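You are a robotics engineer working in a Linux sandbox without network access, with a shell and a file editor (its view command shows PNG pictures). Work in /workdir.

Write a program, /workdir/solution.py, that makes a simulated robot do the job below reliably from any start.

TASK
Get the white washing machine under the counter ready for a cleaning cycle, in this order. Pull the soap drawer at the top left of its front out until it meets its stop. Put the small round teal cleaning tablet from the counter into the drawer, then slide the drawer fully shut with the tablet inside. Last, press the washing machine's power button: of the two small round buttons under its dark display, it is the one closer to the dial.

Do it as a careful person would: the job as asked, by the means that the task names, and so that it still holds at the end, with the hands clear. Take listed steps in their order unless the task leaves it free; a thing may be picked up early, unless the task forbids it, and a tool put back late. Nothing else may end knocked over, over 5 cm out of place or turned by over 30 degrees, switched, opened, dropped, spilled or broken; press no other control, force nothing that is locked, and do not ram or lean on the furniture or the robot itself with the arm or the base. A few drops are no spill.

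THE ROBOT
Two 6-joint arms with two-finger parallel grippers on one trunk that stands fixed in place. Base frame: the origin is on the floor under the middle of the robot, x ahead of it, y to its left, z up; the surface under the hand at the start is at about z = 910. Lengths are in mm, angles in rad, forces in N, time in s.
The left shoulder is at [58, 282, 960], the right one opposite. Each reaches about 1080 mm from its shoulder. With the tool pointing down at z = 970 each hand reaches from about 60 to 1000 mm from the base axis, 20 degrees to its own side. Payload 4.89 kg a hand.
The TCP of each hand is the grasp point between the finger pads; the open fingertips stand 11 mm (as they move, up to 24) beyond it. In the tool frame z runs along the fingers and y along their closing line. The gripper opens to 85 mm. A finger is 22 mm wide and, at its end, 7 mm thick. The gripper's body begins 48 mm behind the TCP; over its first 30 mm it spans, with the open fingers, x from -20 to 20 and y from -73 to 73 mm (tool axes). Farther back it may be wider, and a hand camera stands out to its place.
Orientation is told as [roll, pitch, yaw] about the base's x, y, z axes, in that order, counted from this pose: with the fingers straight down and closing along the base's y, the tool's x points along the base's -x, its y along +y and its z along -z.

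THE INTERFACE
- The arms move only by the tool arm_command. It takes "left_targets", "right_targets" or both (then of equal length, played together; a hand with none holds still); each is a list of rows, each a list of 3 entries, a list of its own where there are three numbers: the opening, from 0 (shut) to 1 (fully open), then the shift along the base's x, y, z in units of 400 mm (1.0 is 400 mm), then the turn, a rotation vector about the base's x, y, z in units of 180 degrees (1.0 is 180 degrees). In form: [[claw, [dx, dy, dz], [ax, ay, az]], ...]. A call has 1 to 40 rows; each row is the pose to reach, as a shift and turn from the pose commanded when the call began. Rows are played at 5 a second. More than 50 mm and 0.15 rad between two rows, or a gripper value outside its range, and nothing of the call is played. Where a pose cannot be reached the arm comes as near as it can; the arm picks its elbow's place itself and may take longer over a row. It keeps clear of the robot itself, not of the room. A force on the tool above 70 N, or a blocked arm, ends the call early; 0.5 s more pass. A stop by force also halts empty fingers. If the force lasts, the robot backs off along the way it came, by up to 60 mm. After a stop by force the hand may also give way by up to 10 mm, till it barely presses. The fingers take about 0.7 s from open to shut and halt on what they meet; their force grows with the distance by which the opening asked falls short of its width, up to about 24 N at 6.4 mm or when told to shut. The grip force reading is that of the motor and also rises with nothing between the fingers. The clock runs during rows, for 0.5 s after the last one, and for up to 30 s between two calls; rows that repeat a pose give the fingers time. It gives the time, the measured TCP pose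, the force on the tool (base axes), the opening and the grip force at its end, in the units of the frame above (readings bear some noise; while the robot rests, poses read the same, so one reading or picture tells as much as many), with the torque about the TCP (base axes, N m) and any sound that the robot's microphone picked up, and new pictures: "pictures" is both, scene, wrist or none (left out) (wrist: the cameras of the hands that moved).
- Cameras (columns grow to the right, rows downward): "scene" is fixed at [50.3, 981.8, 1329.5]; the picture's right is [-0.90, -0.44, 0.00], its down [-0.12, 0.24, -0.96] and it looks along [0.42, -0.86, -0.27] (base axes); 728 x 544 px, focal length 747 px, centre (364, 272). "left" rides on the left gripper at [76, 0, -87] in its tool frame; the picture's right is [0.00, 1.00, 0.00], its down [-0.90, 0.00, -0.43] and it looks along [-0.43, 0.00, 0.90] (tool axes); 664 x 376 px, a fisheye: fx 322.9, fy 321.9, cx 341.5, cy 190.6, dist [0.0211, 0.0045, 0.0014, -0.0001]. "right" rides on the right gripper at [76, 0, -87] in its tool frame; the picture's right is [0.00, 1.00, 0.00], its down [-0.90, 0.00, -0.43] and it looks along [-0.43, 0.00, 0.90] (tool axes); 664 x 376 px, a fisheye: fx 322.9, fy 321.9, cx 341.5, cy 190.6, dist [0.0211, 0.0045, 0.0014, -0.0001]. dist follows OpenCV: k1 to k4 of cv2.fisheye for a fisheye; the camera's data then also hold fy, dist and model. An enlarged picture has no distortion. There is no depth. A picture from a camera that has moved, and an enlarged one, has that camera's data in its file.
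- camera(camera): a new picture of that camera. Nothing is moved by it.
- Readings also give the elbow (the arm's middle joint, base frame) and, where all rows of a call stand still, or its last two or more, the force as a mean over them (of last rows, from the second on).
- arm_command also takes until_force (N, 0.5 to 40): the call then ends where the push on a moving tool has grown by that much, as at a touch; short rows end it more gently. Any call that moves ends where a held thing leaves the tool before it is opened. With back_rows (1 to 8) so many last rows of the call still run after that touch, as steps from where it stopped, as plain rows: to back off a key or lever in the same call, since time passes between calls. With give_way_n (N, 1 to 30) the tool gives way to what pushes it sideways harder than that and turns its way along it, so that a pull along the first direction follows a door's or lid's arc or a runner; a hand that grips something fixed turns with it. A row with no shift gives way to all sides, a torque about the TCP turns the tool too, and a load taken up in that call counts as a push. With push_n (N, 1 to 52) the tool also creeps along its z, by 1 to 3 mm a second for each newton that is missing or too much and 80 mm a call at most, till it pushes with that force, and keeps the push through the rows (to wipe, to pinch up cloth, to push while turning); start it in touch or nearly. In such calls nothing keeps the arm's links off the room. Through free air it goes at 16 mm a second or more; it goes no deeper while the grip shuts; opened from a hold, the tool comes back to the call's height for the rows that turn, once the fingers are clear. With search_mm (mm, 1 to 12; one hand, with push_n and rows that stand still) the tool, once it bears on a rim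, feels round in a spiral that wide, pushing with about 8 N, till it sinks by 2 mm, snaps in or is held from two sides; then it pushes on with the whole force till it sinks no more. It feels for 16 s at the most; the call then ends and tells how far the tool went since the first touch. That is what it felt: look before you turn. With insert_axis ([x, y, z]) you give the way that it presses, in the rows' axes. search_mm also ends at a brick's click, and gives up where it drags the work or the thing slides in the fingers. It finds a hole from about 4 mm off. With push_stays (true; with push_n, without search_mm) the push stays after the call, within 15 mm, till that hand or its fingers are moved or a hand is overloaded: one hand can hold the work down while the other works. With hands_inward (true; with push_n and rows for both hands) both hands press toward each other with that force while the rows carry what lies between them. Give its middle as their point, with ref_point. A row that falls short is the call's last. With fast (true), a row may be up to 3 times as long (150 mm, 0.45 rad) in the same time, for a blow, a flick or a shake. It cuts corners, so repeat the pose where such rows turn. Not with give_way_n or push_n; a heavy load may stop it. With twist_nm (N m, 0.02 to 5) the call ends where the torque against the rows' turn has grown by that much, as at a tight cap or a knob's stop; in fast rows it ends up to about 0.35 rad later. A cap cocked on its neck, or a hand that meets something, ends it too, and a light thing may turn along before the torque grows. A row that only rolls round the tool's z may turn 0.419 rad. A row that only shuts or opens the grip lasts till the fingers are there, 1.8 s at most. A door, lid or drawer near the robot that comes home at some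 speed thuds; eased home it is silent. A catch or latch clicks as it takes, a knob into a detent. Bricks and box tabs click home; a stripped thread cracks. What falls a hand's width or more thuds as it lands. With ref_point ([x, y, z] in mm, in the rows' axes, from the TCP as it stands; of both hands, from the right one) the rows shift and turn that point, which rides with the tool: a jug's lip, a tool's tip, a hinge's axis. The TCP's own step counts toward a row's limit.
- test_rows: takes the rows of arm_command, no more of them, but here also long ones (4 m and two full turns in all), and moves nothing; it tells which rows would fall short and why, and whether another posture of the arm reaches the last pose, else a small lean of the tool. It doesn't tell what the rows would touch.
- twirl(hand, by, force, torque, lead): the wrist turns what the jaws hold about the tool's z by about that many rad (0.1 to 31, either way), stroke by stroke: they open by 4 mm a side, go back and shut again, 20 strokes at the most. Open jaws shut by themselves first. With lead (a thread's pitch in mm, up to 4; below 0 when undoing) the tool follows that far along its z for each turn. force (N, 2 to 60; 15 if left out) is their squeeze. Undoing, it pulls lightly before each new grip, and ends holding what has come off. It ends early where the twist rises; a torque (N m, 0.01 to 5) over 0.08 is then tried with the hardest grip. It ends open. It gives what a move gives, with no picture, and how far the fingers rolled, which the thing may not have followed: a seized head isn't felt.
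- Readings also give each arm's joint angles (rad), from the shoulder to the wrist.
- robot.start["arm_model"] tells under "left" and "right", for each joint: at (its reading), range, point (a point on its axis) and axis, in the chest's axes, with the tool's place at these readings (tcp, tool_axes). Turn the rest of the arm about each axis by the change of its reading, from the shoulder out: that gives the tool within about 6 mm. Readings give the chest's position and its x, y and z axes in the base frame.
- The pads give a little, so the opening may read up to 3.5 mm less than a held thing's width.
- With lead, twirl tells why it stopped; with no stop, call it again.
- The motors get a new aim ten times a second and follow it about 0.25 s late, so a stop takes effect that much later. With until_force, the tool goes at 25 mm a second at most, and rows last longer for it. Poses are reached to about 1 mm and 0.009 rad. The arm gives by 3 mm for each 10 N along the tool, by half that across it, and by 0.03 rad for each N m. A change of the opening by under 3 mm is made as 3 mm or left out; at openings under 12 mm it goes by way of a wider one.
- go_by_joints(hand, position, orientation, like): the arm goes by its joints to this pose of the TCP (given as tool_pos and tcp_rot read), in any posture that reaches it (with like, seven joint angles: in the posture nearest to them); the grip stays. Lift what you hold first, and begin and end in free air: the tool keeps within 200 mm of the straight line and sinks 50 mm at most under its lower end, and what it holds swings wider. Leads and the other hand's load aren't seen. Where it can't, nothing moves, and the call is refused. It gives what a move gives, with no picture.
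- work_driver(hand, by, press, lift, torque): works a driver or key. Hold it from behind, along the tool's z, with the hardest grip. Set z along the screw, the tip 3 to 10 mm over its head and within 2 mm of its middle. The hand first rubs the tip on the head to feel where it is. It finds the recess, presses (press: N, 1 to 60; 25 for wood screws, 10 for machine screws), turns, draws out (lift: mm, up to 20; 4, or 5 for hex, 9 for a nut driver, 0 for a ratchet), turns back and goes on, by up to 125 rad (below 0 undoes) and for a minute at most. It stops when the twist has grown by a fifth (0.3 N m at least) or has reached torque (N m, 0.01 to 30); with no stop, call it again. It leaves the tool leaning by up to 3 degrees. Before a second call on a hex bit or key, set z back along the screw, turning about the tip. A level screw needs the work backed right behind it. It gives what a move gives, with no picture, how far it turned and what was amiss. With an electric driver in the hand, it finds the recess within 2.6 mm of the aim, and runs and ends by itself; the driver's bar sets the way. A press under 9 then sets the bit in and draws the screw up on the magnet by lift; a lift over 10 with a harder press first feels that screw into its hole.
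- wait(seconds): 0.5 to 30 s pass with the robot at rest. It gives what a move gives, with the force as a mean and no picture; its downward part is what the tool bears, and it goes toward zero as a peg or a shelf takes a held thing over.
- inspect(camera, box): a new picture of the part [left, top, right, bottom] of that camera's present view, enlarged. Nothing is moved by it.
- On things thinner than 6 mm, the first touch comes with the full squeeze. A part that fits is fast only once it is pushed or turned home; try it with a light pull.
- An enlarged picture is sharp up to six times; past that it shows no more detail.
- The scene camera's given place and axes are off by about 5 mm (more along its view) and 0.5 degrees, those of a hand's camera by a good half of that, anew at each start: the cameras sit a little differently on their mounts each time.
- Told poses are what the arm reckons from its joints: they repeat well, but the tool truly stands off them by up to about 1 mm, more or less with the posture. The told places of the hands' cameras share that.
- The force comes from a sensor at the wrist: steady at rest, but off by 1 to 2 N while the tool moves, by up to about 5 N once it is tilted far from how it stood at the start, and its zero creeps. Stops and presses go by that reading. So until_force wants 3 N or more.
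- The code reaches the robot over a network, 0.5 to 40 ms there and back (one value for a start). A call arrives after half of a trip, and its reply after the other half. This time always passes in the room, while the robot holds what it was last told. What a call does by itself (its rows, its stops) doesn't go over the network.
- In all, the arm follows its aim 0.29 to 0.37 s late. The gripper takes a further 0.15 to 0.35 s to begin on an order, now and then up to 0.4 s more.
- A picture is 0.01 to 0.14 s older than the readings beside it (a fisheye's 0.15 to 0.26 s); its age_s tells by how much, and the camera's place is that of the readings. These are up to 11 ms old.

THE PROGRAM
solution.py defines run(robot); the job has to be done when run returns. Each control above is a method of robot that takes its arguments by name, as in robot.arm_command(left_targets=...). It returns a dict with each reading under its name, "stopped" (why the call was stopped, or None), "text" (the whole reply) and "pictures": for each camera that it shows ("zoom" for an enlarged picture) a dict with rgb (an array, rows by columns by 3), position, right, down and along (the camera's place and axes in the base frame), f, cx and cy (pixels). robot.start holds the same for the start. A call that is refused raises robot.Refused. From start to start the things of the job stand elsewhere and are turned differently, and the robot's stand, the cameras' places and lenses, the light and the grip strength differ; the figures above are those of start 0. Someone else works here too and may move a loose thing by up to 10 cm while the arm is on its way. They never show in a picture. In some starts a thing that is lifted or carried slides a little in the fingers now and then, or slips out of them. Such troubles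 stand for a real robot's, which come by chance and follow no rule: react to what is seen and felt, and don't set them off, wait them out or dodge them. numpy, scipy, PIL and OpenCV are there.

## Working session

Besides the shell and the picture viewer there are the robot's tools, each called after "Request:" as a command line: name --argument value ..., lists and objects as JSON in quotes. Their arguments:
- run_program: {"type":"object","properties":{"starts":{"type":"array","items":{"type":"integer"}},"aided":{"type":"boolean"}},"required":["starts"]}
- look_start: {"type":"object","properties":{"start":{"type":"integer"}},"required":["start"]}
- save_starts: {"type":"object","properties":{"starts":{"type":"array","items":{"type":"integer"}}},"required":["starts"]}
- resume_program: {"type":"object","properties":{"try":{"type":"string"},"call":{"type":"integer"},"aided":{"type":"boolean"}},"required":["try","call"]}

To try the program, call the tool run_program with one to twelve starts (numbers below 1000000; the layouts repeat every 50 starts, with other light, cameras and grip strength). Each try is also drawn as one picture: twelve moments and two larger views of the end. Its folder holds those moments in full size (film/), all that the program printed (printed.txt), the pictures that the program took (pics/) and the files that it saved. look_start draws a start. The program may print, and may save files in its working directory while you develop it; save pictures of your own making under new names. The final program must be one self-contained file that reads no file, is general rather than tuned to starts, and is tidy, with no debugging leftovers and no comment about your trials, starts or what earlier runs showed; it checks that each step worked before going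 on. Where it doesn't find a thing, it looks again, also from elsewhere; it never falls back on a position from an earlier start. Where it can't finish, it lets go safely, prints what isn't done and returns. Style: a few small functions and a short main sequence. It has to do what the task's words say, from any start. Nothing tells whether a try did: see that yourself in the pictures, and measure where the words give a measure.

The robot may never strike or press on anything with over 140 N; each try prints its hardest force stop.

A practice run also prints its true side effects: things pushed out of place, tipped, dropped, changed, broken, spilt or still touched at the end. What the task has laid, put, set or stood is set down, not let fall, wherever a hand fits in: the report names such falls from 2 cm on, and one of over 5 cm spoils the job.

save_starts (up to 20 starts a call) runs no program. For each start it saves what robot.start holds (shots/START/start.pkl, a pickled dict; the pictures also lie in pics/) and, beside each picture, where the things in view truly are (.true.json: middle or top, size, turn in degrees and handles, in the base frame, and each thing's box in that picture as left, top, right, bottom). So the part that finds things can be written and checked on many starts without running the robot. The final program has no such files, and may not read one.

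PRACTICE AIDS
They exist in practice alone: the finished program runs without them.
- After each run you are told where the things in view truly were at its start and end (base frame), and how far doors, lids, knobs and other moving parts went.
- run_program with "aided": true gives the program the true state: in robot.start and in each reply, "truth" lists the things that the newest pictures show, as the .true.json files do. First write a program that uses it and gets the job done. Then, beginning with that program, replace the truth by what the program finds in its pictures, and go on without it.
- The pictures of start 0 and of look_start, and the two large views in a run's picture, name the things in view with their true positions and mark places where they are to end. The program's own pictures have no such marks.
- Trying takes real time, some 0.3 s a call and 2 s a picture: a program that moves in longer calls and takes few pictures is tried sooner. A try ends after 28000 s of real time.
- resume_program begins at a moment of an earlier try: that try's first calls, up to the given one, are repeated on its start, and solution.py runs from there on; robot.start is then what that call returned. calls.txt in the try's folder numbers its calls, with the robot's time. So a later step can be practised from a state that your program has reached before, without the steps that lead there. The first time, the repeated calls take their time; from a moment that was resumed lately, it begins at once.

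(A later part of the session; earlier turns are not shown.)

View /workdir/dev/v.png

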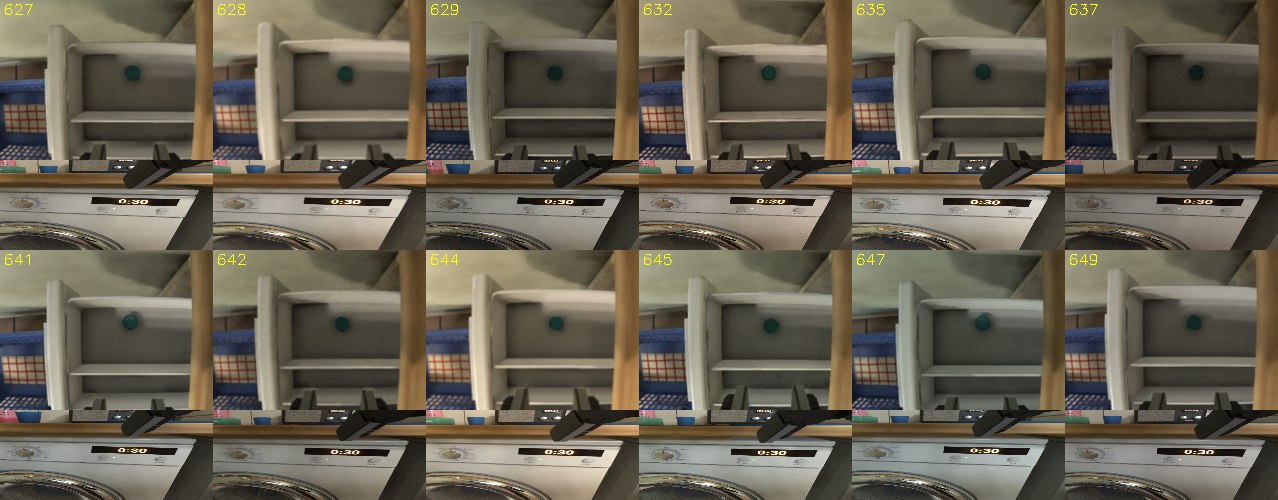

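```bash
cd /workdir && md5sum solution.py dev/main_v5.py && wc -l solution.py && ls runs | tail -15 && ls runs/029_start645 && cat runs/029_start645/printed.txt && cut -c1-220 runs/029_start645/calls.txt | head -80
```

```text
5e9c6068142029ca0df2b111b0aa0a76  solution.py
5e9c6068142029ca0df2b111b0aa0a76  dev/main_v5.py
846 solution.py
026_start526
027_start519
028_start505
029_start627
029_start628
029_start629
029_start632
029_start635
029_start637
029_start641
029_start642
029_start644
029_start645
029_start647
029_start649
calls.txt
film
film.png
pics
printed.txt
solution.py
The tablet is in the shut drawer and the washing machine is switched on.
1 2.5 s arm_command
2 5.4 s arm_command
3 5.4 s camera
4 6.5 s arm_command
5 6.5 s camera
6 6.5 s inspect
7 10.4 s arm_command
8 11.5 s arm_command
9 13.9 s arm_command
10 14.7 s arm_command
11 16.5 s arm_command
12 18.6 s arm_command
13 26.4 s arm_command
14 27.2 s arm_command
15 29.1 s arm_command
16 30.1 s arm_command
17 38.0 s arm_command
18 38.0 s camera
19 40.1 s arm_command
20 40.1 s camera
21 49.5 s arm_command
22 51.6 s arm_command
23 51.6 s camera
24 57.1 s arm_command
25 60.3 s arm_command
26 61.1 s arm_command
27 61.1 s camera
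28 62.8 s arm_command
29 65.8 s arm_command
30 66.6 s arm_command
31 68.0 s arm_command
32 69.9 s arm_command
33 69.9 s camera
34 78.7 s arm_command
35 85.9 s arm_command
36 85.9 s camera
37 87.2 s arm_command
38 87.2 s camera
39 89.6 s arm_command
40 89.6 s camera
41 94.6 s arm_command
42 98.2 s arm_command
43 99.1 s arm_command
44 99.1 s camera
45 100.9 s arm_command
46 103.8 s arm_command
47 105.0 s arm_command
48 108.0 s arm_command
49 115.5 s arm_command
50 116.3 s arm_command
51 117.9 s arm_command
52 126.7 s arm_command
53 127.6 s arm_command
54 127.6 s camera
55 132.0 s arm_command
56 132.8 s arm_command
57 142.7 s arm_command
58 143.7 s arm_command
59 148.2 s arm_command
60 148.2 s camera
61 148.3 s inspect
62 150.2 s arm_command
63 151.2 s arm_command
64 155.2 s arm_command
65 156.3 s arm_command
66 158.4 s arm_command
67 158.4 s camera
68 158.4 s inspect
```

```bash
cd /workdir && cat solution.py
```

```text
"""Readies the washing machine: pulls the soap drawer, lays the tablet in, shuts it and presses power."""
import itertools

import cv2
import numpy as np
from scipy.ndimage import distance_transform_edt, map_coordinates
from scipy.optimize import least_squares
from scipy.signal import fftconvolve
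from scipy.sparse.csgraph import dijkstra
from scipy.spatial.transform import Rotation

# Lengths are in mm. The work is laid out in the washer's frame, which is found in the pictures: x to the
# right along its front, y into it, z up, the origin on the floor under the front of the drawer's handle.
X, Y, Z = np.eye(3)
TOP, UNDERSIDE, EDGE, WALL = 910., 870., -32., -160.    # the counter, and the wall it ends at
FRONT = 24.                                             # the face of the control panel
DISPLAY, DISPLAY_HALF = np.array([390., FRONT, 796.5]), np.array([74.5, 15.5])
HANDLE = np.array([42., -4., 758.])                     # the TCP at the handle, a fingertip on the drawer
TRAVEL, TRAY_FLOOR, TRAY_RIM = 200., 740., 815.         # the drawer
BUTTON_HEIGHT, TABLET_HEIGHT = 760., 7.
FURNITURE = np.array([                                  # boxes that the arm keeps off
    [[-400, -900, 0], [WALL, 600, 2500]],               # side wall
    [[WALL, 570, 0], [2500, 700, 2500]],                # back wall
    [[WALL, EDGE, UNDERSIDE], [2500, 570, TOP]],        # counter
    [[WALL, 20, 0], [2500, 570, UNDERSIDE]],            # the machines
    [[-30, -25, 240], [1100, 30, 668]],                 # their doors
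    [[610, 225, TOP], [1060, 570, 1265]],               # towel warmer
    [[200, 435, TOP], [460, 535, 1102]],                # radio
    [[-100, 390, TOP], [0, 500, 1135]],                 # softener
    [[WALL, 340, 1440], [2500, 570, 1700]],             # shelf
    [[WALL, -805, 1388], [163, -100, 1440]],            # airer
    [[WALL, -805, 1440], [70, -100, 1560]],
    [[120, -365, 1218], [175, -160, 1400]],             # the laundry on it
    [[0, -640, 1305], [172, -460, 1400]],
    [[0, -775, 1320], [50, -630, 1400]],
    [[-112, -625, 1212], [-65, -295, 1400]]])
CLUTTER = np.array([[WALL, EDGE, TOP], [280, 570, TOP + 65]])   # where loose things may stand
OPEN_DRAWER = np.array([[-105, -TRAVEL, 720], [112, 30, 828]])
DOUBT = np.array([[WALL, EDGE - 80, 0], [2500, 570, TOP + 40]])  # where the counter may be, seen from afar

PLATFORM = np.array([[[-300, -560, 740], [170, 560, 800]]])     # the robot's own, in its base frame
JOINT_LOW = np.array([-2.9, -1.5, 0.16, 0.3, 0.35, -2.98])
JOINT_HIGH = np.array([2.9, 1.9, 2.7, 4.65, 2.88, 2.98])
TIP, PAD = 24.3, np.array([11., 7.])                    # the shut fingertips: beyond the TCP; half their size
SPREAD = 38.                                            # the opening with which the tablet is taken


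class Trouble(Exception):
    """A step that could not be finished."""


class Halted(Trouble):
    """A move through free air that ended early."""


# Poses and distances

def unit(v):
    return np.asarray(v, float) / np.linalg.norm(v)


def pose(position, along=Z, side=X):
    """A 4x4 pose whose z is `along` and whose x is as near to `side` as it can be."""
    z = unit(along)
    y = unit(np.cross(z, side))
    return np.vstack([np.column_stack([np.cross(y, z), y, z, position]), [0, 0, 0, 1]])


def upright(position, turn):
    return pose(position, Z, [np.cos(turn), np.sin(turn), 0])


def shifted(tool, by):
    return tool + (np.asarray(by) @ np.eye(3, 4))[..., None] * [0, 0, 0, 1]


def backed(tool, by):
    return shifted(tool, -by * tool[:3, 2])


def carried(frame, points):
    return np.asarray(points, float) @ frame[:3, :3].T + frame[:3, 3]


def leaning(tip, lean, heading, roll=0):
    """A pose with the fingertips at `tip`, pointing down and by `lean` toward `heading` (degrees).

    With no roll, the fingers close level and the camera is on the upper side.
    """
    lean, heading, roll = np.radians([lean, heading, roll])
    toward = np.cos(heading) * X + np.sin(heading) * Y
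    along = np.sin(lean) * toward - np.cos(lean) * Z
    return pose(tip - TIP * along, along, toward) @ upright([0, 0, 0], roll)


def edge_at(tool, place, toward):
    """Shifts a pose so that the part of the shut fingertips that is foremost along `toward` comes to `place`."""
    corner = np.sign((toward @ tool[:3, :2]).round(3)) * PAD
    return shifted(tool, place - carried(tool, [*corner, TIP]))


def at_handle(out):
    """The pose at the handle of a drawer that is so far out: one finger over the other, the wrist off the door."""
    return pose(HANDLE - out * Y, [-0.4506, 0.8844, -0.1219], -X)


def line(start, end, step=40., turn=0.12):
    """The poses of a straight move, without its first."""
    way = end[:3, 3] - start[:3, 3]
    spin = Rotation.from_matrix(end[:3, :3] @ start[:3, :3].T).as_rotvec()
    count = int(max(np.linalg.norm(way) / step, np.linalg.norm(spin) / turn)) + 1
    parts = np.arange(1, count + 1)[:, None] / count
    poses = np.tile(start, (count, 1, 1))
    poses[:, :3, :3] = Rotation.from_rotvec(parts * spin).as_matrix() @ start[:3, :3]
    poses[:, :3, 3] += parts * way
    return poses


def lines(corners, step):
    """The poses of straight moves from corner to corner, without the first."""
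    return np.vstack([line(a, b, step) for a, b in zip(corners, corners[1:])])


def box_gap(centres, radii, boxes):
    """The least gap between any of the balls and any of the boxes, for each posture."""
    points = centres[..., None, :]
    outside = np.maximum(np.maximum(boxes[:, 0] - points, points - boxes[:, 1]), 0)
    return (np.linalg.norm(outside, axis=-1).min(-1) - radii).min(-1)


def ball_gap(centres, radii, others, other_radii):
    apart = np.linalg.norm(centres[:, :, None] - others[:, None], axis=-1)
    return (apart - radii[:, None] - other_radii).min((1, 2))


# The robot

def skeleton(shoulder, sign, joints, opening=85.):
    """For rows of joint angles: the tool poses, and balls that cover the arm, the hand's last (base frame)."""
    heading, lift, elbow, bend, lean, roll = np.atleast_2d(joints).T[..., None]
    ahead = np.cos(heading) * X + sign * np.sin(heading) * Y
    inward = sign * np.cross(Z, ahead)

    def raised(angle):
        return np.sin(angle) * ahead + np.cos(angle) * Z

    knee = shoulder + 425 * raised(lift)
    cuff = knee + 392 * raised(lift + elbow) + 134 * inward
    link = raised(lift + elbow - bend + np.pi / 2)
    z = np.sin(lean) * raised(lift + elbow - bend + np.pi) + np.cos(lean) * inward
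    x = -np.cos(roll) * link - sign * np.sin(roll) * np.cross(z, link)
    y, wrist = np.cross(z, x), cuff + 100 * link
    tcp = wrist + 242.2 * z
    rods = [(shoulder + 138 * inward, knee + 138 * inward, 56, 6), (knee + 160 * inward, knee, 60, 3),
            (knee, cuff - 134 * inward, 60, 8), (cuff - 140 * inward, cuff, 42, 3),
            (cuff - 15 * link, wrist, 42, 3), (wrist - 15 * z, tcp - 110 * z, 40, 4),
            (tcp - 65 * z - 48 * y, tcp - 65 * z + 48 * y, 25, 3),
            (tcp - opening / 2 * y, tcp + opening / 2 * y, 20, 2),
            (tcp + 84 * x - 103 * z, tcp + 50 * x - 110 * z, 27, 2)]
    centres = np.concatenate([np.linspace(a, b, n, axis=1) for a, b, _, n in rods], 1)
    tools = np.tile(np.eye(4), (len(tcp), 1, 1))
    tools[:, :3] = np.stack([x, y, z, tcp], -1)
    return tools, centres, np.concatenate([[r] * n for _, _, r, n in rods])


class Arm:
    """The right arm, which does all the work, with poses in the washer's frame."""

    def __init__(self, robot):
        self.robot, self.state = robot, dict(robot.start)
        self.frame, self.obstacles, self.opening = np.eye(4), [CLUTTER], 85.
        self.shoulder = np.add(self.state["chest position"], [60, -420, 0])

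    def call(self, control, **arguments):
        try:
            reply = getattr(self.robot, control)(**arguments)
        except self.robot.Refused as refusal:
            raise Trouble(f"the robot refused: {refusal}") from refusal
        self.state.update(reply)
        return reply

    @property
    def joints(self):
        return np.delete(self.state["right_joint angles"], 2)

    @property
    def tool(self):
        axes = Rotation.from_euler("xyz", self.state["right_tcp_rot"]).apply([-Z, -X])
        return np.linalg.inv(self.frame) @ pose(self.state["right_tool_pos"], *axes)

    @property
    def other(self):
        """The balls that cover the left arm."""
        return skeleton(self.shoulder + 840 * Y, -1, np.delete(self.state["left_joint angles"], 2))[1:]

    @property
    def holds(self):
        """Whether the fingers are shut on something as wide as the tablet or the handle."""
        return self.opening == 0 and 12 < self.state["right_opening"] < 35

    def solve(self, tools):
        """The joint angles for tool poses; NaN where a pose is out of reach."""
        tools = self.frame @ np.reshape(tools, (-1, 4, 4))
        x, z = tools[:, :3, 0], tools[:, :3, 2]
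        wrist = tools[:, :3, 3] - 242.2 * z - self.shoulder
        with np.errstate(invalid="ignore"):
            heading = np.arctan2(wrist[:, 1], wrist[:, 0]) - np.arcsin(134 / np.hypot(*wrist.T[:2]))
            ahead = np.outer(np.cos(heading), X) + np.outer(np.sin(heading), Y)
            left = np.cross(Z, ahead)
            link = np.cross(z, left)
            lean = np.arctan2(np.linalg.norm(link, axis=1), (z * left).sum(1))
            link /= np.sin(lean)[:, None]
            out, up = ((wrist - 100 * link) * ahead).sum(1), (wrist - 100 * link)[:, 2]
            elbow = np.arccos((out ** 2 + up ** 2 - 425 ** 2 - 392 ** 2) / (2 * 425 * 392))
            lift = np.arctan2(out, up) - np.arctan2(392 * np.sin(elbow), 425 + 392 * np.cos(elbow))
            bend = (lift + elbow + np.pi / 2 - np.arctan2((link * ahead).sum(1), link[:, 2])) % (2 * np.pi)
            roll = np.arctan2((np.cross(x, link) * z).sum(1), -(link * x).sum(1))
        joints = np.column_stack([heading, lift, elbow, bend, lean, roll])
        joints[~((joints > JOINT_LOW) & (joints < JOINT_HIGH)).all(1)] = np.nan
        return joints

    def clearance(self, joints, close=False, room=None):
        """How far each posture keeps from the robot, the furniture and the obstacles.

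        For close work the hand is left out, and in place of the obstacles there is at most a map of the room.
        """
        _, centres, radii = skeleton(self.shoulder, 1, joints, self.opening)
        parts, boxes = (slice(-7), FURNITURE) if close else (slice(None), np.array([*FURNITURE, *self.obstacles]))
        balls = carried(np.linalg.inv(self.frame), centres[:, parts])
        gaps = [box_gap(balls, radii[parts], boxes), (room(balls) - radii[parts]).min(1) if room else np.inf,
                box_gap(centres[:, 3:], radii[3:], PLATFORM), ball_gap(centres, radii, *self.other) - 80,
                3 * (ball_gap(centres[:, -7:], radii[-7:], centres[:, :18], radii[:18]) - 14)]
        return np.nan_to_num(np.min(np.broadcast_arrays(*gaps), 0), nan=-1e3)

    def route(self, goal):
        """Joint angles along a way to `goal`: the straight one, bent by and by until it keeps clear of everything."""
        ends = np.array([self.joints, self.solve(goal)[0]])
        spare = self.clearance(ends) - 3
        if spare[1] < -3:
            raise Trouble("the arm has no room to get there")

        def rated(vias):
            corners = [ends[0], *vias.clip(JOINT_LOW, JOINT_HIGH), ends[1]]
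            way = np.vstack([np.linspace(a, b, int(np.abs(b - a) @ [16, 16, 12, 8, 8, 6]) + 2)[1:]
                             for a, b in zip(corners, corners[1:])])
            wanted = (spare + 60 * np.linalg.norm(way[:, None] - ends, axis=-1)).min(1).clip(None, 30)
            lack = np.maximum(wanted - self.clearance(way), 0)
            return lack.sum() + 2 * len(way), (lack / wanted.clip(5)).max(), vias, way

        random = np.random.default_rng(0)
        for spread in (0.12, 0.25, 0.5):
            cost, lack, vias, way = rated(np.linspace(*ends, 4)[1:3])
            for count in range(600):
                if lack <= count / 1000:
                    return way
                trial = rated(vias + random.normal(0, spread, vias.shape) * (random.random(vias.shape) < 0.4))
                if trial[0] < cost:
                    cost, lack, vias, way = trial
        raise Trouble("the arm finds no clear way")

    def play(self, poses, **options):
        """Runs through the poses; returns why the robot stopped early, if it did."""
        axes = self.frame[:3, :3]
        for first in range(0, len(poses), 40):
            now = self.tool
            rows = [[self.opening / 85, (axes @ (p[:3, 3] - now[:3, 3]) / 400).tolist(),
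                     (axes @ Rotation.from_matrix(p[:3, :3] @ now[:3, :3].T).as_rotvec() / np.pi).tolist()]
                    for p in poses[first:first + 40]]
            stopped = self.call("arm_command", right_targets=rows, **options)["stopped"]
            if stopped:
                return stopped
        return None

    def move(self, *goals, step=30., **options):
        """Straight moves from goal to goal."""
        return self.play(lines([self.tool, *goals], step), **options)

    def travel(self, goal):
        """A move through free air, round whatever is in the way."""
        marks = np.linalg.inv(self.frame) @ skeleton(self.shoulder, 1, self.route(goal))[0]
        poses = [self.tool]
        for mark, after in zip(marks, [*marks[1:], goal]):
            if len(line(poses[-1], after, 44, 0.135)) > 1:
                poses.extend(line(poses[-1], mark, 44, 0.135))
        stopped = self.play([*poses[1:], *line(poses[-1], goal)])
        if stopped or np.linalg.norm(self.tool[:3, 3] - goal[:3, 3]) > 10:
            raise Halted(f"the arm did not get through: {stopped or 'it fell short'}")

    def grip(self, opening):
        self.opening = opening
        self.play([self.tool] * 3)

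    def look(self, corners=None):
        """A view from the hand's camera; with corners, an enlarged one of what lies between them."""
        view = View(self.call("camera", camera="right")["pictures"]["right"], self.frame)
        if corners is None:
            return view
        pixels = np.transpose(view.pixels(np.array(corners))).clip(0, view.rgb.shape[1::-1])
        box = [int(value) for value in (*pixels.min(0), *pixels.max(0))]
        return View(self.call("inspect", camera="right", box=box)["pictures"]["zoom"], self.frame)


# Seeing

class View:
    """A picture with its camera, placed in the given frame."""

    def __init__(self, picture, frame=np.eye(4)):
        self.lens, self.rgb = picture, np.asarray(picture["rgb"], np.float32) / 255
        self.eye = carried(np.linalg.inv(frame), picture["position"])
        self.axes = frame[:3, :3].T @ np.column_stack([picture[k] for k in ("right", "down", "along")])

    def pixels(self, points):
        x, y, z = np.moveaxis((points - self.eye) @ self.axes, -1, 0)
        off = np.hypot(x, y) + 1e-9
        angle = np.minimum(np.arctan2(off, z), 1.5)
< truncated lines 317-521 >
...  return shifted(backed(tool, -110 / tool[2, 2]), 8 * Z)


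def best_way(arm, ways, opening, room, least):
    """The roomiest and most upright of the ways (lists of poses); None if none leaves the hand `least` mm."""
    outline, best = hand_outline(opening), (-np.inf, None)
    for way in ways:
        if np.isnan(arm.solve(way)).any():
            continue
        poses = np.array([way[0], *lines(way, 12)])
        joints, points = arm.solve(poses), np.vstack([carried(tool, outline) for tool in poses])
        gap, lean = room(points).min(), np.degrees(np.arccos(np.clip(-way[0][2, 2], -1, 1)))
        merit = (min(gap, 20) + 15 * min(joints[:, 2].min(), 0.4) - 0.5 * abs(joints[0, 5] - 2)
                 - lean * (0.3 if way[0][2, 0] >= 0 else 0.45))
        if (gap > least and merit > best[0] and box_gap(points, 0, FURNITURE[FURNITURE[:, 1, 2] > TOP]) > 5
                and arm.clearance(joints, True, room).min() > 3 and arm.clearance(joints[0])[0] > 0):
            best = merit, way
    return best[1]


def plan_grasp(arm, spot, room):
    """The way down to a grasp of the tablet, with the pads' lowest part across its middle; None if there is none."""
    ways = []
    for lean, heading, roll in itertools.product((0, 8, 16, 24, 30, 36, 42, 48), range(0, 360, 10), (0, 180)):
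        short = np.interp(lean, [0, 8, 45], [0, 10, 0]) * upright([0, 0, 0], np.radians(heading))[:3, 0]
        grasp = edge_at(leaning(spot, lean, heading, roll), [*spot[:2], TOP + 1] - short, -Z)
        ways.append([raised(grasp), grasp])
    return best_way(arm, ways, SPREAD, room, 4)


def plan_slide(arm, spot, room):
    """The way on which a fingertip slides the tablet to a place where it can be grasped; None if there is none."""
    presses = [edge_at(leaning(spot, *angles), spot + TABLET_HEIGHT / 2 * Z, -Z)
               for angles in itertools.product((0, 12, 24, 33, 42, 48), range(0, 360, 10), range(0, 360, 90))]
    shoulder = carried(np.linalg.inv(arm.frame), arm.shoulder)
    ends = spot + grid(*[np.arange(-120, 121, 20)] * 2, 0).reshape(-1, 3)
    passing = room(np.linspace(spot, ends, 20)[2:])
    cost = (0.5 * np.linalg.norm(ends - shoulder, axis=1) + 0.3 * np.linalg.norm(ends - spot, axis=1)
            - np.minimum(passing[-1], 60))
    usable = (passing.min(0) > 10) & (ends[:, 1] > EDGE + 35) & (np.linalg.norm(ends - spot, axis=1) > 30)
    ends = ends[usable][cost[usable].argsort()][:12]
    for least in (4, -5):
        for end in ends:
            ways = [[raised(press), press, *shifted(np.array([press, raised(press)]), end - spot)] for press in presses]
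            way = best_way(arm, ways, 0, room, least)
            if way and (least < 0 or plan_grasp(arm, end, room)):
                return way
    return None


def plan_carry(arm, goal, room):
    """Poses that lead to `goal` over the bare counter, so that a slipping tablet falls into no cup or tub."""
    stops = shifted(goal, grid(np.arange(-40, 361, 40), np.arange(20, 381, 40), TOP + 120).reshape(-1, 3) - goal[:3, 3])
    stops = np.array([goal, arm.tool, *stops[arm.clearance(arm.solve(stops)) > 32]])
    places = stops[:, :3, 3] * [1, 1, 0] + (TOP + 55) * Z
    risks = np.clip(30 - room(np.linspace(places[:, None], places, 41)[1::2]), 0, 30).mean(0)
    costs = np.linalg.norm(places[:, None] - places, axis=-1) * (1 + risks / 3) + 50
    following, path = dijkstra(costs, indices=0, return_predecessors=True)[1], [1]
    while path[-1]:
        path.append(following[path[-1]])
    return stops[path[1:]]


def way_into_tray(arm):
    """Poses that thread the hand between the counter's edge and the drawer's front, into the wide compartment."""
    zs, xs, ys = np.transpose([[990, 70, 10], [980, 50, -55], [920, 10, -85], [870, -20, -106], [825, -39, -111],
                               [790, -39, -106], [779, -39, -103], [770, -39, -97], [764, -39, -89], [752, -39, -81]])
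    for lowest in TRAY_FLOOR + np.arange(-4, 30, 2):
        for lean in range(16, 26):
            slope, corner = np.tan(np.radians(lean)), PAD[0] * np.sin(np.radians(lean))
            tips = [[np.interp(-z, -zs, xs) - max(TRAY_RIM - z, 0) * slope / 2, np.interp(-z, -zs, ys), z + corner]
                    for z in [*zs[zs > lowest], lowest]]
            way = [leaning(np.array(tip), lean, 180) for tip in tips]
            if arm.clearance(arm.solve(lines(way, 12)), close=True).min() > 3:
                return way
    raise Trouble("the hand cannot reach into the drawer")


def hover(arm, spot, distance):
    """Points the open hand at a spot of the counter, the camera as nearly above it as is easy."""
    poses = np.array([backed(leaning(np.array([*spot[:2], TOP]), *angles), distance)
                      for angles in itertools.product(range(0, 60, 10), range(0, 360, 15), (0, 180))])
    joints = arm.solve(poses)
    aside = np.linalg.norm((poses @ [76, 0, -87, 1])[:, :2] - spot[:2], axis=1)
    cost = aside + 25 * np.abs(joints - arm.joints).max(1) - 100 * np.minimum(joints[:, 2], 0.5)
    usable = np.flatnonzero(arm.clearance(joints) > 25)
    if len(usable):
        arm.opening = 85.
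        arm.travel(poses[usable[cost[usable].argmin()]])
    return len(usable) > 0


# The steps

def look_at_panel(arm, see, what):
    """Looks at the control panel, from one place after another, until `see` finds its thing."""
    arm.opening = 85.
    for place in ([300, -215, 900], [360, -200, 915], [250, -230, 885]):
        arm.travel(pose(place, [-0.2, 1, -1], -Z))
        found = see(arm.look([[x, FRONT, z] for x in (130, 510) for z in (720, 835)]))
        if found is not None:
            return found
    raise Trouble(f"{what} is not to be seen")


def make_room(arm):
    """Draws the left hand back toward its shoulder, out of the right arm's way."""
    heading = arm.state["left_joint angles"][0]
    shifts = np.linspace(0, 150 / 400, 9)[1:, None] * [-np.cos(heading), np.sin(heading), 0]
    if arm.call("arm_command", left_targets=[[1, shift, [0, 0, 0]] for shift in shifts.tolist()])["stopped"]:
        raise Trouble("the left hand met something")


def find_washer(arm):
    """Sets the frame: roughly from the first pictures, then from close by."""
    views = [View(picture) for picture in arm.state["pictures"].values()]
    frame = see_washer(views)
    for turn in (1.2, -2.4):
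        if frame is None:
            arm.move(arm.tool @ upright([0, 0, 0], turn))
            views.append(arm.look())
            frame = see_washer(views)
    if frame is None:
        raise Trouble("no washing machine is in sight")
    arm.frame, arm.obstacles = frame, [CLUTTER, DOUBT]
    make_room(arm)
    for along in (320, 240, 360):
        arm.travel(pose([along, -240, 920], [-0.2, 1, -1], -Z))
        better = see_display(arm.look())
        if better is not None:
            arm.frame, arm.obstacles = arm.frame @ better, [CLUTTER]
            break
    arm.frame = arm.frame @ look_at_panel(arm, see_display, "the display")


def take_handle(arm):
    """Feels for the drawer's front with a fingertip and takes the handle; returns the TCP's y at the touch."""
    if not arm.move(at_handle(-20), step=3, until_force=5):
        raise Trouble("the drawer's front is not where it was seen")
    touch = arm.tool[1, 3]
    arm.move(at_handle(HANDLE[1] - touch + 4))
    arm.grip(0)
    if not arm.holds:
        raise Trouble("the fingers did not close on the handle")
    return touch


def open_drawer(arm):
    """Pulls the drawer off its catch, then gently on to its stop."""
    arm.opening = 45.
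    arm.travel(at_handle(60))
    arm.move(at_handle(25))
    arm.frame = shifted(arm.frame, (take_handle(arm) - HANDLE[1]) * arm.frame[:3, 1])
    for out, force in ((35, 40), (TRAVEL + 28, 12), (TRAVEL + 28, 20), (TRAVEL + 28, 40)):
        if not arm.holds:
            arm.grip(45)
            take_handle(arm)
        arm.move(shifted(arm.tool, (HANDLE[1] - out - arm.tool[1, 3]) * Y), step=5, until_force=force, give_way_n=5)
        if arm.holds and arm.tool[1, 3] < HANDLE[1] - TRAVEL:
            break
    else:
        raise Trouble("the drawer did not come out to its stop")
    askew = (arm.tool[0, 3] - HANDLE[0]) / TRAVEL      # the runner tells the frame's turn better than the pictures
    arm.frame = arm.frame @ upright(HANDLE, askew) @ upright(-HANDLE, 0)
    arm.move(shifted(arm.tool, -1.5 * Y))
    arm.grip(45)
    arm.move(shifted(arm.tool, 20 * X - 45 * Y))
    arm.obstacles = [CLUTTER, OPEN_DRAWER]


def find_tablet(arm):
    """Looks over the counter, from one place after another; returns the tablet's place or None, and views of it."""
    stations = [([110, 280], 240), ([-30, 90], 240), ([400, 200], 240), ([170, 80], 240), ([-30, 280], 200),
                ([260, 340], 200)]
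    for station in stations:
        if hover(arm, *station):
            wide = arm.look()
            spot = see_tablet(wide, on_counter())
            if spot is not None and hover(arm, spot, 170):
                close = arm.look()
                spot = see_tablet(close, on_counter(spot, (130, 130)))
                if spot is not None and spot[1] > EDGE:
                    return spot, [wide, close]
    return None, []


def come_down(arm, way, spot):
    """Goes down a way to the tablet until the fingertips touch; returns the rest of it, None if it failed."""
    arm.travel(way[0])
    seen = see_tablet(arm.look(), on_counter(spot, (45, 45)), shaded=True)
    if seen is None or np.linalg.norm(seen - spot) > 10:
        return None
    way = shifted(np.array(way), seen - spot)
    if not arm.move(backed(way[1], 12), step=12, until_force=8):
        arm.move(shifted(way[1], 3 * Z), shifted(way[1], -8 * Z), step=1.5, until_force=4)
    if arm.tool[2, 3] > way[1][2, 3] + 6:
        arm.move(way[0], step=12)
        return None
    return shifted(way[1:], (arm.tool[2, 3] - way[1][2, 3]) * Z)


def slide_tablet(arm, spot, room):
    """Slides a tablet that is hemmed in or too far off into the open, under a fingertip."""
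    way = plan_slide(arm, spot, room)
    if way is None:
        raise Trouble("the fingers have no room at the tablet")
    arm.opening = 0.
    rest = come_down(arm, way, spot)
    if rest is not None:
        arm.move(*shifted(rest[:2], -3 * Z), step=4)
        arm.move(shifted(rest[1], 6 * Z), way[-1], step=12)


def pick_tablet(arm, spot, way):
    """One try at taking the tablet, given up if it has moved; tells whether it is in the hand."""
    arm.opening = SPREAD
    rest = come_down(arm, way, spot)
    if rest is None:
        return False
    arm.move(shifted(rest[0], 2.5 * Z))
    seen = see_tablet(arm.look(), on_counter(spot, (45, 45)), shaded=True)
    if seen is not None and np.linalg.norm((seen - spot)[:2] - (rest[0] - way[1])[:2, 3]) < 6:
        arm.grip(0)
    return not arm.move(shifted(arm.tool, 4 * Z), way[0], step=12) and arm.holds


def lay_tablet(arm, way, room):
    """Carries the tablet into the drawer, sets it down and comes up again."""
    for stop in plan_carry(arm, way[0], room):
        arm.travel(stop)
    if not arm.move(*way[1:5], step=25):
        arm.move(*way[5:], step=3, until_force=5)
    if arm.holds and arm.tool[2, 3] < TRAY_FLOOR + TIP + 30:
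        arm.move(shifted(arm.tool, 1.5 * Z))
        arm.grip(28)
    arm.move(*[p for p in way[:2:-1] if p[2, 3] > arm.tool[2, 3] + 3], way[2], step=6, until_force=10)
    if arm.holds:
        raise Trouble("the hand did not get down into the drawer")


def lies_in_drawer(arm, way):
    """Looks into one compartment after another; tells whether the tablet is there."""
    tray = grid(np.arange(-100, 110.), np.arange(-175, 20.), TRAY_FLOOR + TABLET_HEIGHT / 2)
    arm.opening = 28.
    for aside in (0, 60, 110):
        arm.travel(shifted(way[2], aside * X))
        if see_tablet(arm.look(), tray, shaded=True) is not None:
            return True
    return False


def load_tablet(arm):
    """Moves the tablet from the counter into the drawer, anew if it was moved or has slipped."""
    way = way_into_tray(arm)
    for _ in range(10):
        try:
            spot, views = find_tablet(arm)
            if spot is None:
                if lies_in_drawer(arm, way):
                    return
                raise Trouble("the tablet is not to be seen")
            room = map_room(views, spot)
            down = plan_grasp(arm, spot, room)
            if down is None:
                slide_tablet(arm, spot, room)
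            elif pick_tablet(arm, spot, down):
                lay_tablet(arm, way, room)
                if lies_in_drawer(arm, way):
                    return
        except Halted:
            arm.play([arm.tool] * 4)
            if arm.holds:
                raise
    raise Trouble("the tablet could not be brought into the drawer")


def shut_drawer(arm):
    """Pushes the drawer home with a fingertip, as far in as it was felt to be at first."""
    arm.opening = 45.
    arm.travel(at_handle(TRAVEL + 45))
    arm.move(at_handle(TRAVEL + 15))
    for force in (15, 25, 40):
        if arm.move(at_handle(-18), step=6, until_force=force) and arm.tool[1, 3] > HANDLE[1] - 1.5:
            break
    else:
        raise Trouble("the drawer does not go fully shut")
    arm.move(shifted(arm.tool, 20 * X - 55 * Y))
    arm.obstacles = [CLUTTER]


def press_power(arm):
    """Presses the button with the foremost corner of the shut fingers, harder each time, until the display lights."""
    for force in (8, 20, 38):
        button = look_at_panel(arm, see_power_button, "the power button")
        press = edge_at(pose(button, [-0.19, 0.89, -0.43], -Z), [*button[:2], BUTTON_HEIGHT + 1], Y)
        arm.opening = 0.
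        arm.travel(shifted(press, -50 * Y))
        arm.move(shifted(press, -15 * Y))
        arm.move(shifted(press, 22 * Y), step=1.5, until_force=force)
        arm.move(shifted(press, -50 * Y))
        if look_at_panel(arm, display_lit, "the display"):
            return
    raise Trouble("the display stays dark")


def let_go(arm):
    """Sets down what the hand carries, opens the fingers and draws back."""
    if arm.holds and arm.tool[2, 2] < -0.5:
        arm.move(shifted(arm.tool, (TRAY_FLOOR - arm.tool[2, 3]) * Z), step=4, until_force=5)
    if arm.holds:
        arm.grip(arm.state["right_opening"] + 10)
    arm.move(backed(arm.tool, 40), step=4, until_force=8)


def run(robot):
    arm = Arm(robot)
    steps = [("find the washing machine", find_washer), ("pull the soap drawer out", open_drawer),
             ("put the tablet into the drawer", load_tablet), ("shut the drawer", shut_drawer),
             ("press the power button", press_power)]
    for number, (_, step) in enumerate(steps):
        try:
            step(arm)
        except Trouble as trouble:
            print(f"Stopped, as {trouble}. Not done: {', '.join(name for name, _ in steps[number:])}.")
            return let_go(arm)
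    print("The tablet is in the shut drawer and the washing machine is switched on.")
```

View /workdir/runs/029_start645/film.png

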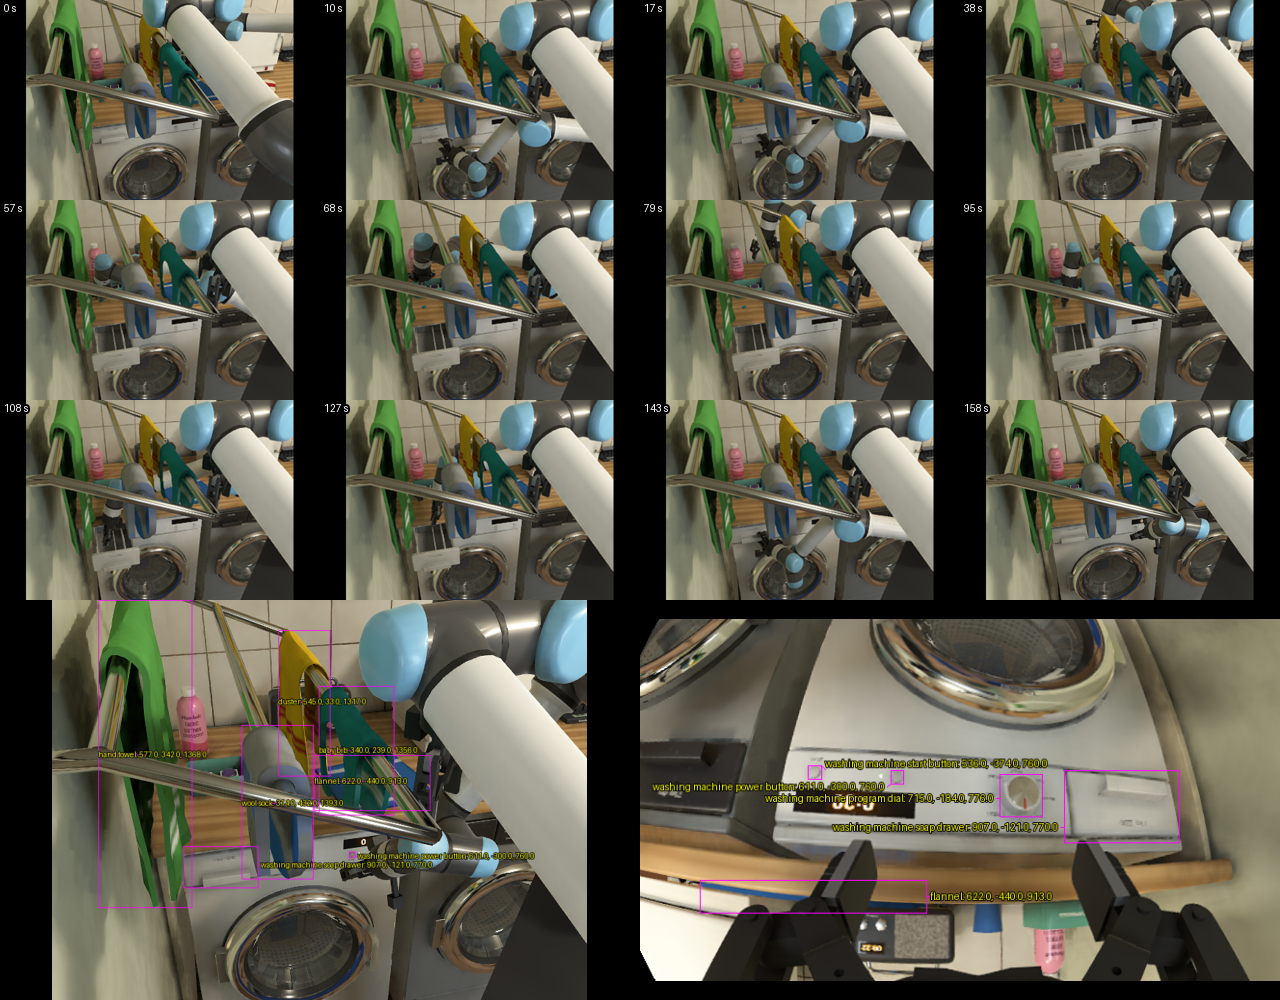

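```bash
cd /workdir && ls runs/029_start645/pics runs/029_start645/film && cat dev/z1.py | head -40
```

```text
runs/029_start645/film:
00_0s.png
01_10s.png
02_17s.png
03_38s.png
04_57s.png
05_68s.png
06_79s.png
07_95s.png
08_108s.png
09_127s.png
10_143s.png
11_158s.png

runs/029_start645/pics:
000_left.json
000_left.png
000_right.json
000_right.png
000_scene.json
000_scene.png
004_right.json
004_right.png
006_right.json
006_right.png
007_zoom.json
007_zoom.png
023_right.json
023_right.png
025_right.json
025_right.png
029_right.json
029_right.png
034_right.json
034_right.png
042_right.json
042_right.png
047_right.json
047_right.png
049_right.json
049_right.png
051_right.json
051_right.png
056_right.json
056_right.png
070_right.json
070_right.png
077_right.json
077_right.png
078_zoom.json
078_zoom.png
085_right.json
085_right.png
086_zoom.json
086_zoom.png
from main import *;import lib,glob,re,json,sys
tiles=[]
for d in sorted(glob.glob(f'../runs/{sys.argv[1]}_start*')):
    s=int(re.search(r'start(\d+)',d)[1]);F=lib.frame(s);Fi=np.linalg.inv(F);ev=[];last=None
    for f in sorted(glob.glob(d+'/pics/*_right.png'))[1:]:
        p=lib.load(f);v=View(p,F);e=v.eye;a=v.axes[:,2]
        if -105<e[1]<-50 and e[0]<120 and 980<e[2]<1100 and a[2]<-.9 and abs(v.axes[1,0])>.95:
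            t=see_tablet(v,grid(np.arange(-100,110.),np.arange(-175,20.),743.5),True);ev.append(f[-13:-10]+('D+' if t is not None else 'D-'));last=p
        elif e[1]>-110 and a[2]<-.6 and e[2]>985:
            t=see_tablet(v,on_counter());ev.append(f"{f[-13:-10]}z{e[2]:.0f}"+('-' if t is None else f'({t[0]:.0f},{t[1]:.0f})'))
    if len(ev)>6 or len(sys.argv)>2: print(s,*ev)
    z=cv2.imread(sorted(glob.glob(d+'/pics/*_zoom.png'))[-1])[::-1,::-1]
    t=np.vstack([cv2.resize(last['rgb'][10:250,150:470,::-1],(213,160)),cv2.resize(z,(213,90))]);cv2.putText(t,str(s),(3,14),0,.5,(0,255,255),1);tiles.append(t)
while len(tiles)%6: tiles.append(tiles[0]*0)
cv2.imwrite('v.png',np.vstack([np.hstack(tiles[i:i+6]) for i in range(0,len(tiles),6)]))
```

```bash
cd /workdir && python3 -c "
import cv2, numpy as np
d='runs/029_start645/'
a=[cv2.resize(cv2.imread(d+'pics/'+n+'_right.png'),(498,282)) for n in ('034','042','047')]
for i,n in zip(a,('034','042','047')): cv2.putText(i,n,(5,20),0,.7,(0,255,255),2)
b=[]
for n in ('04_57s','05_68s','06_79s'):
    im=cv2.imread(d+'film/'+n+'.png'); h,w=im.shape[:2]
    c=cv2.resize(im[int(.2*h):int(.75*h),int(.15*w):int(.6*w)],(498,456)); cv2.putText(c,n,(5,20),0,.7,(0,255,255),2); b.append(c)
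cv2.imwrite('dev/v645.png',np.vstack([np.hstack(a),np.hstack(b)]))
"
```

```text
(no output)
```

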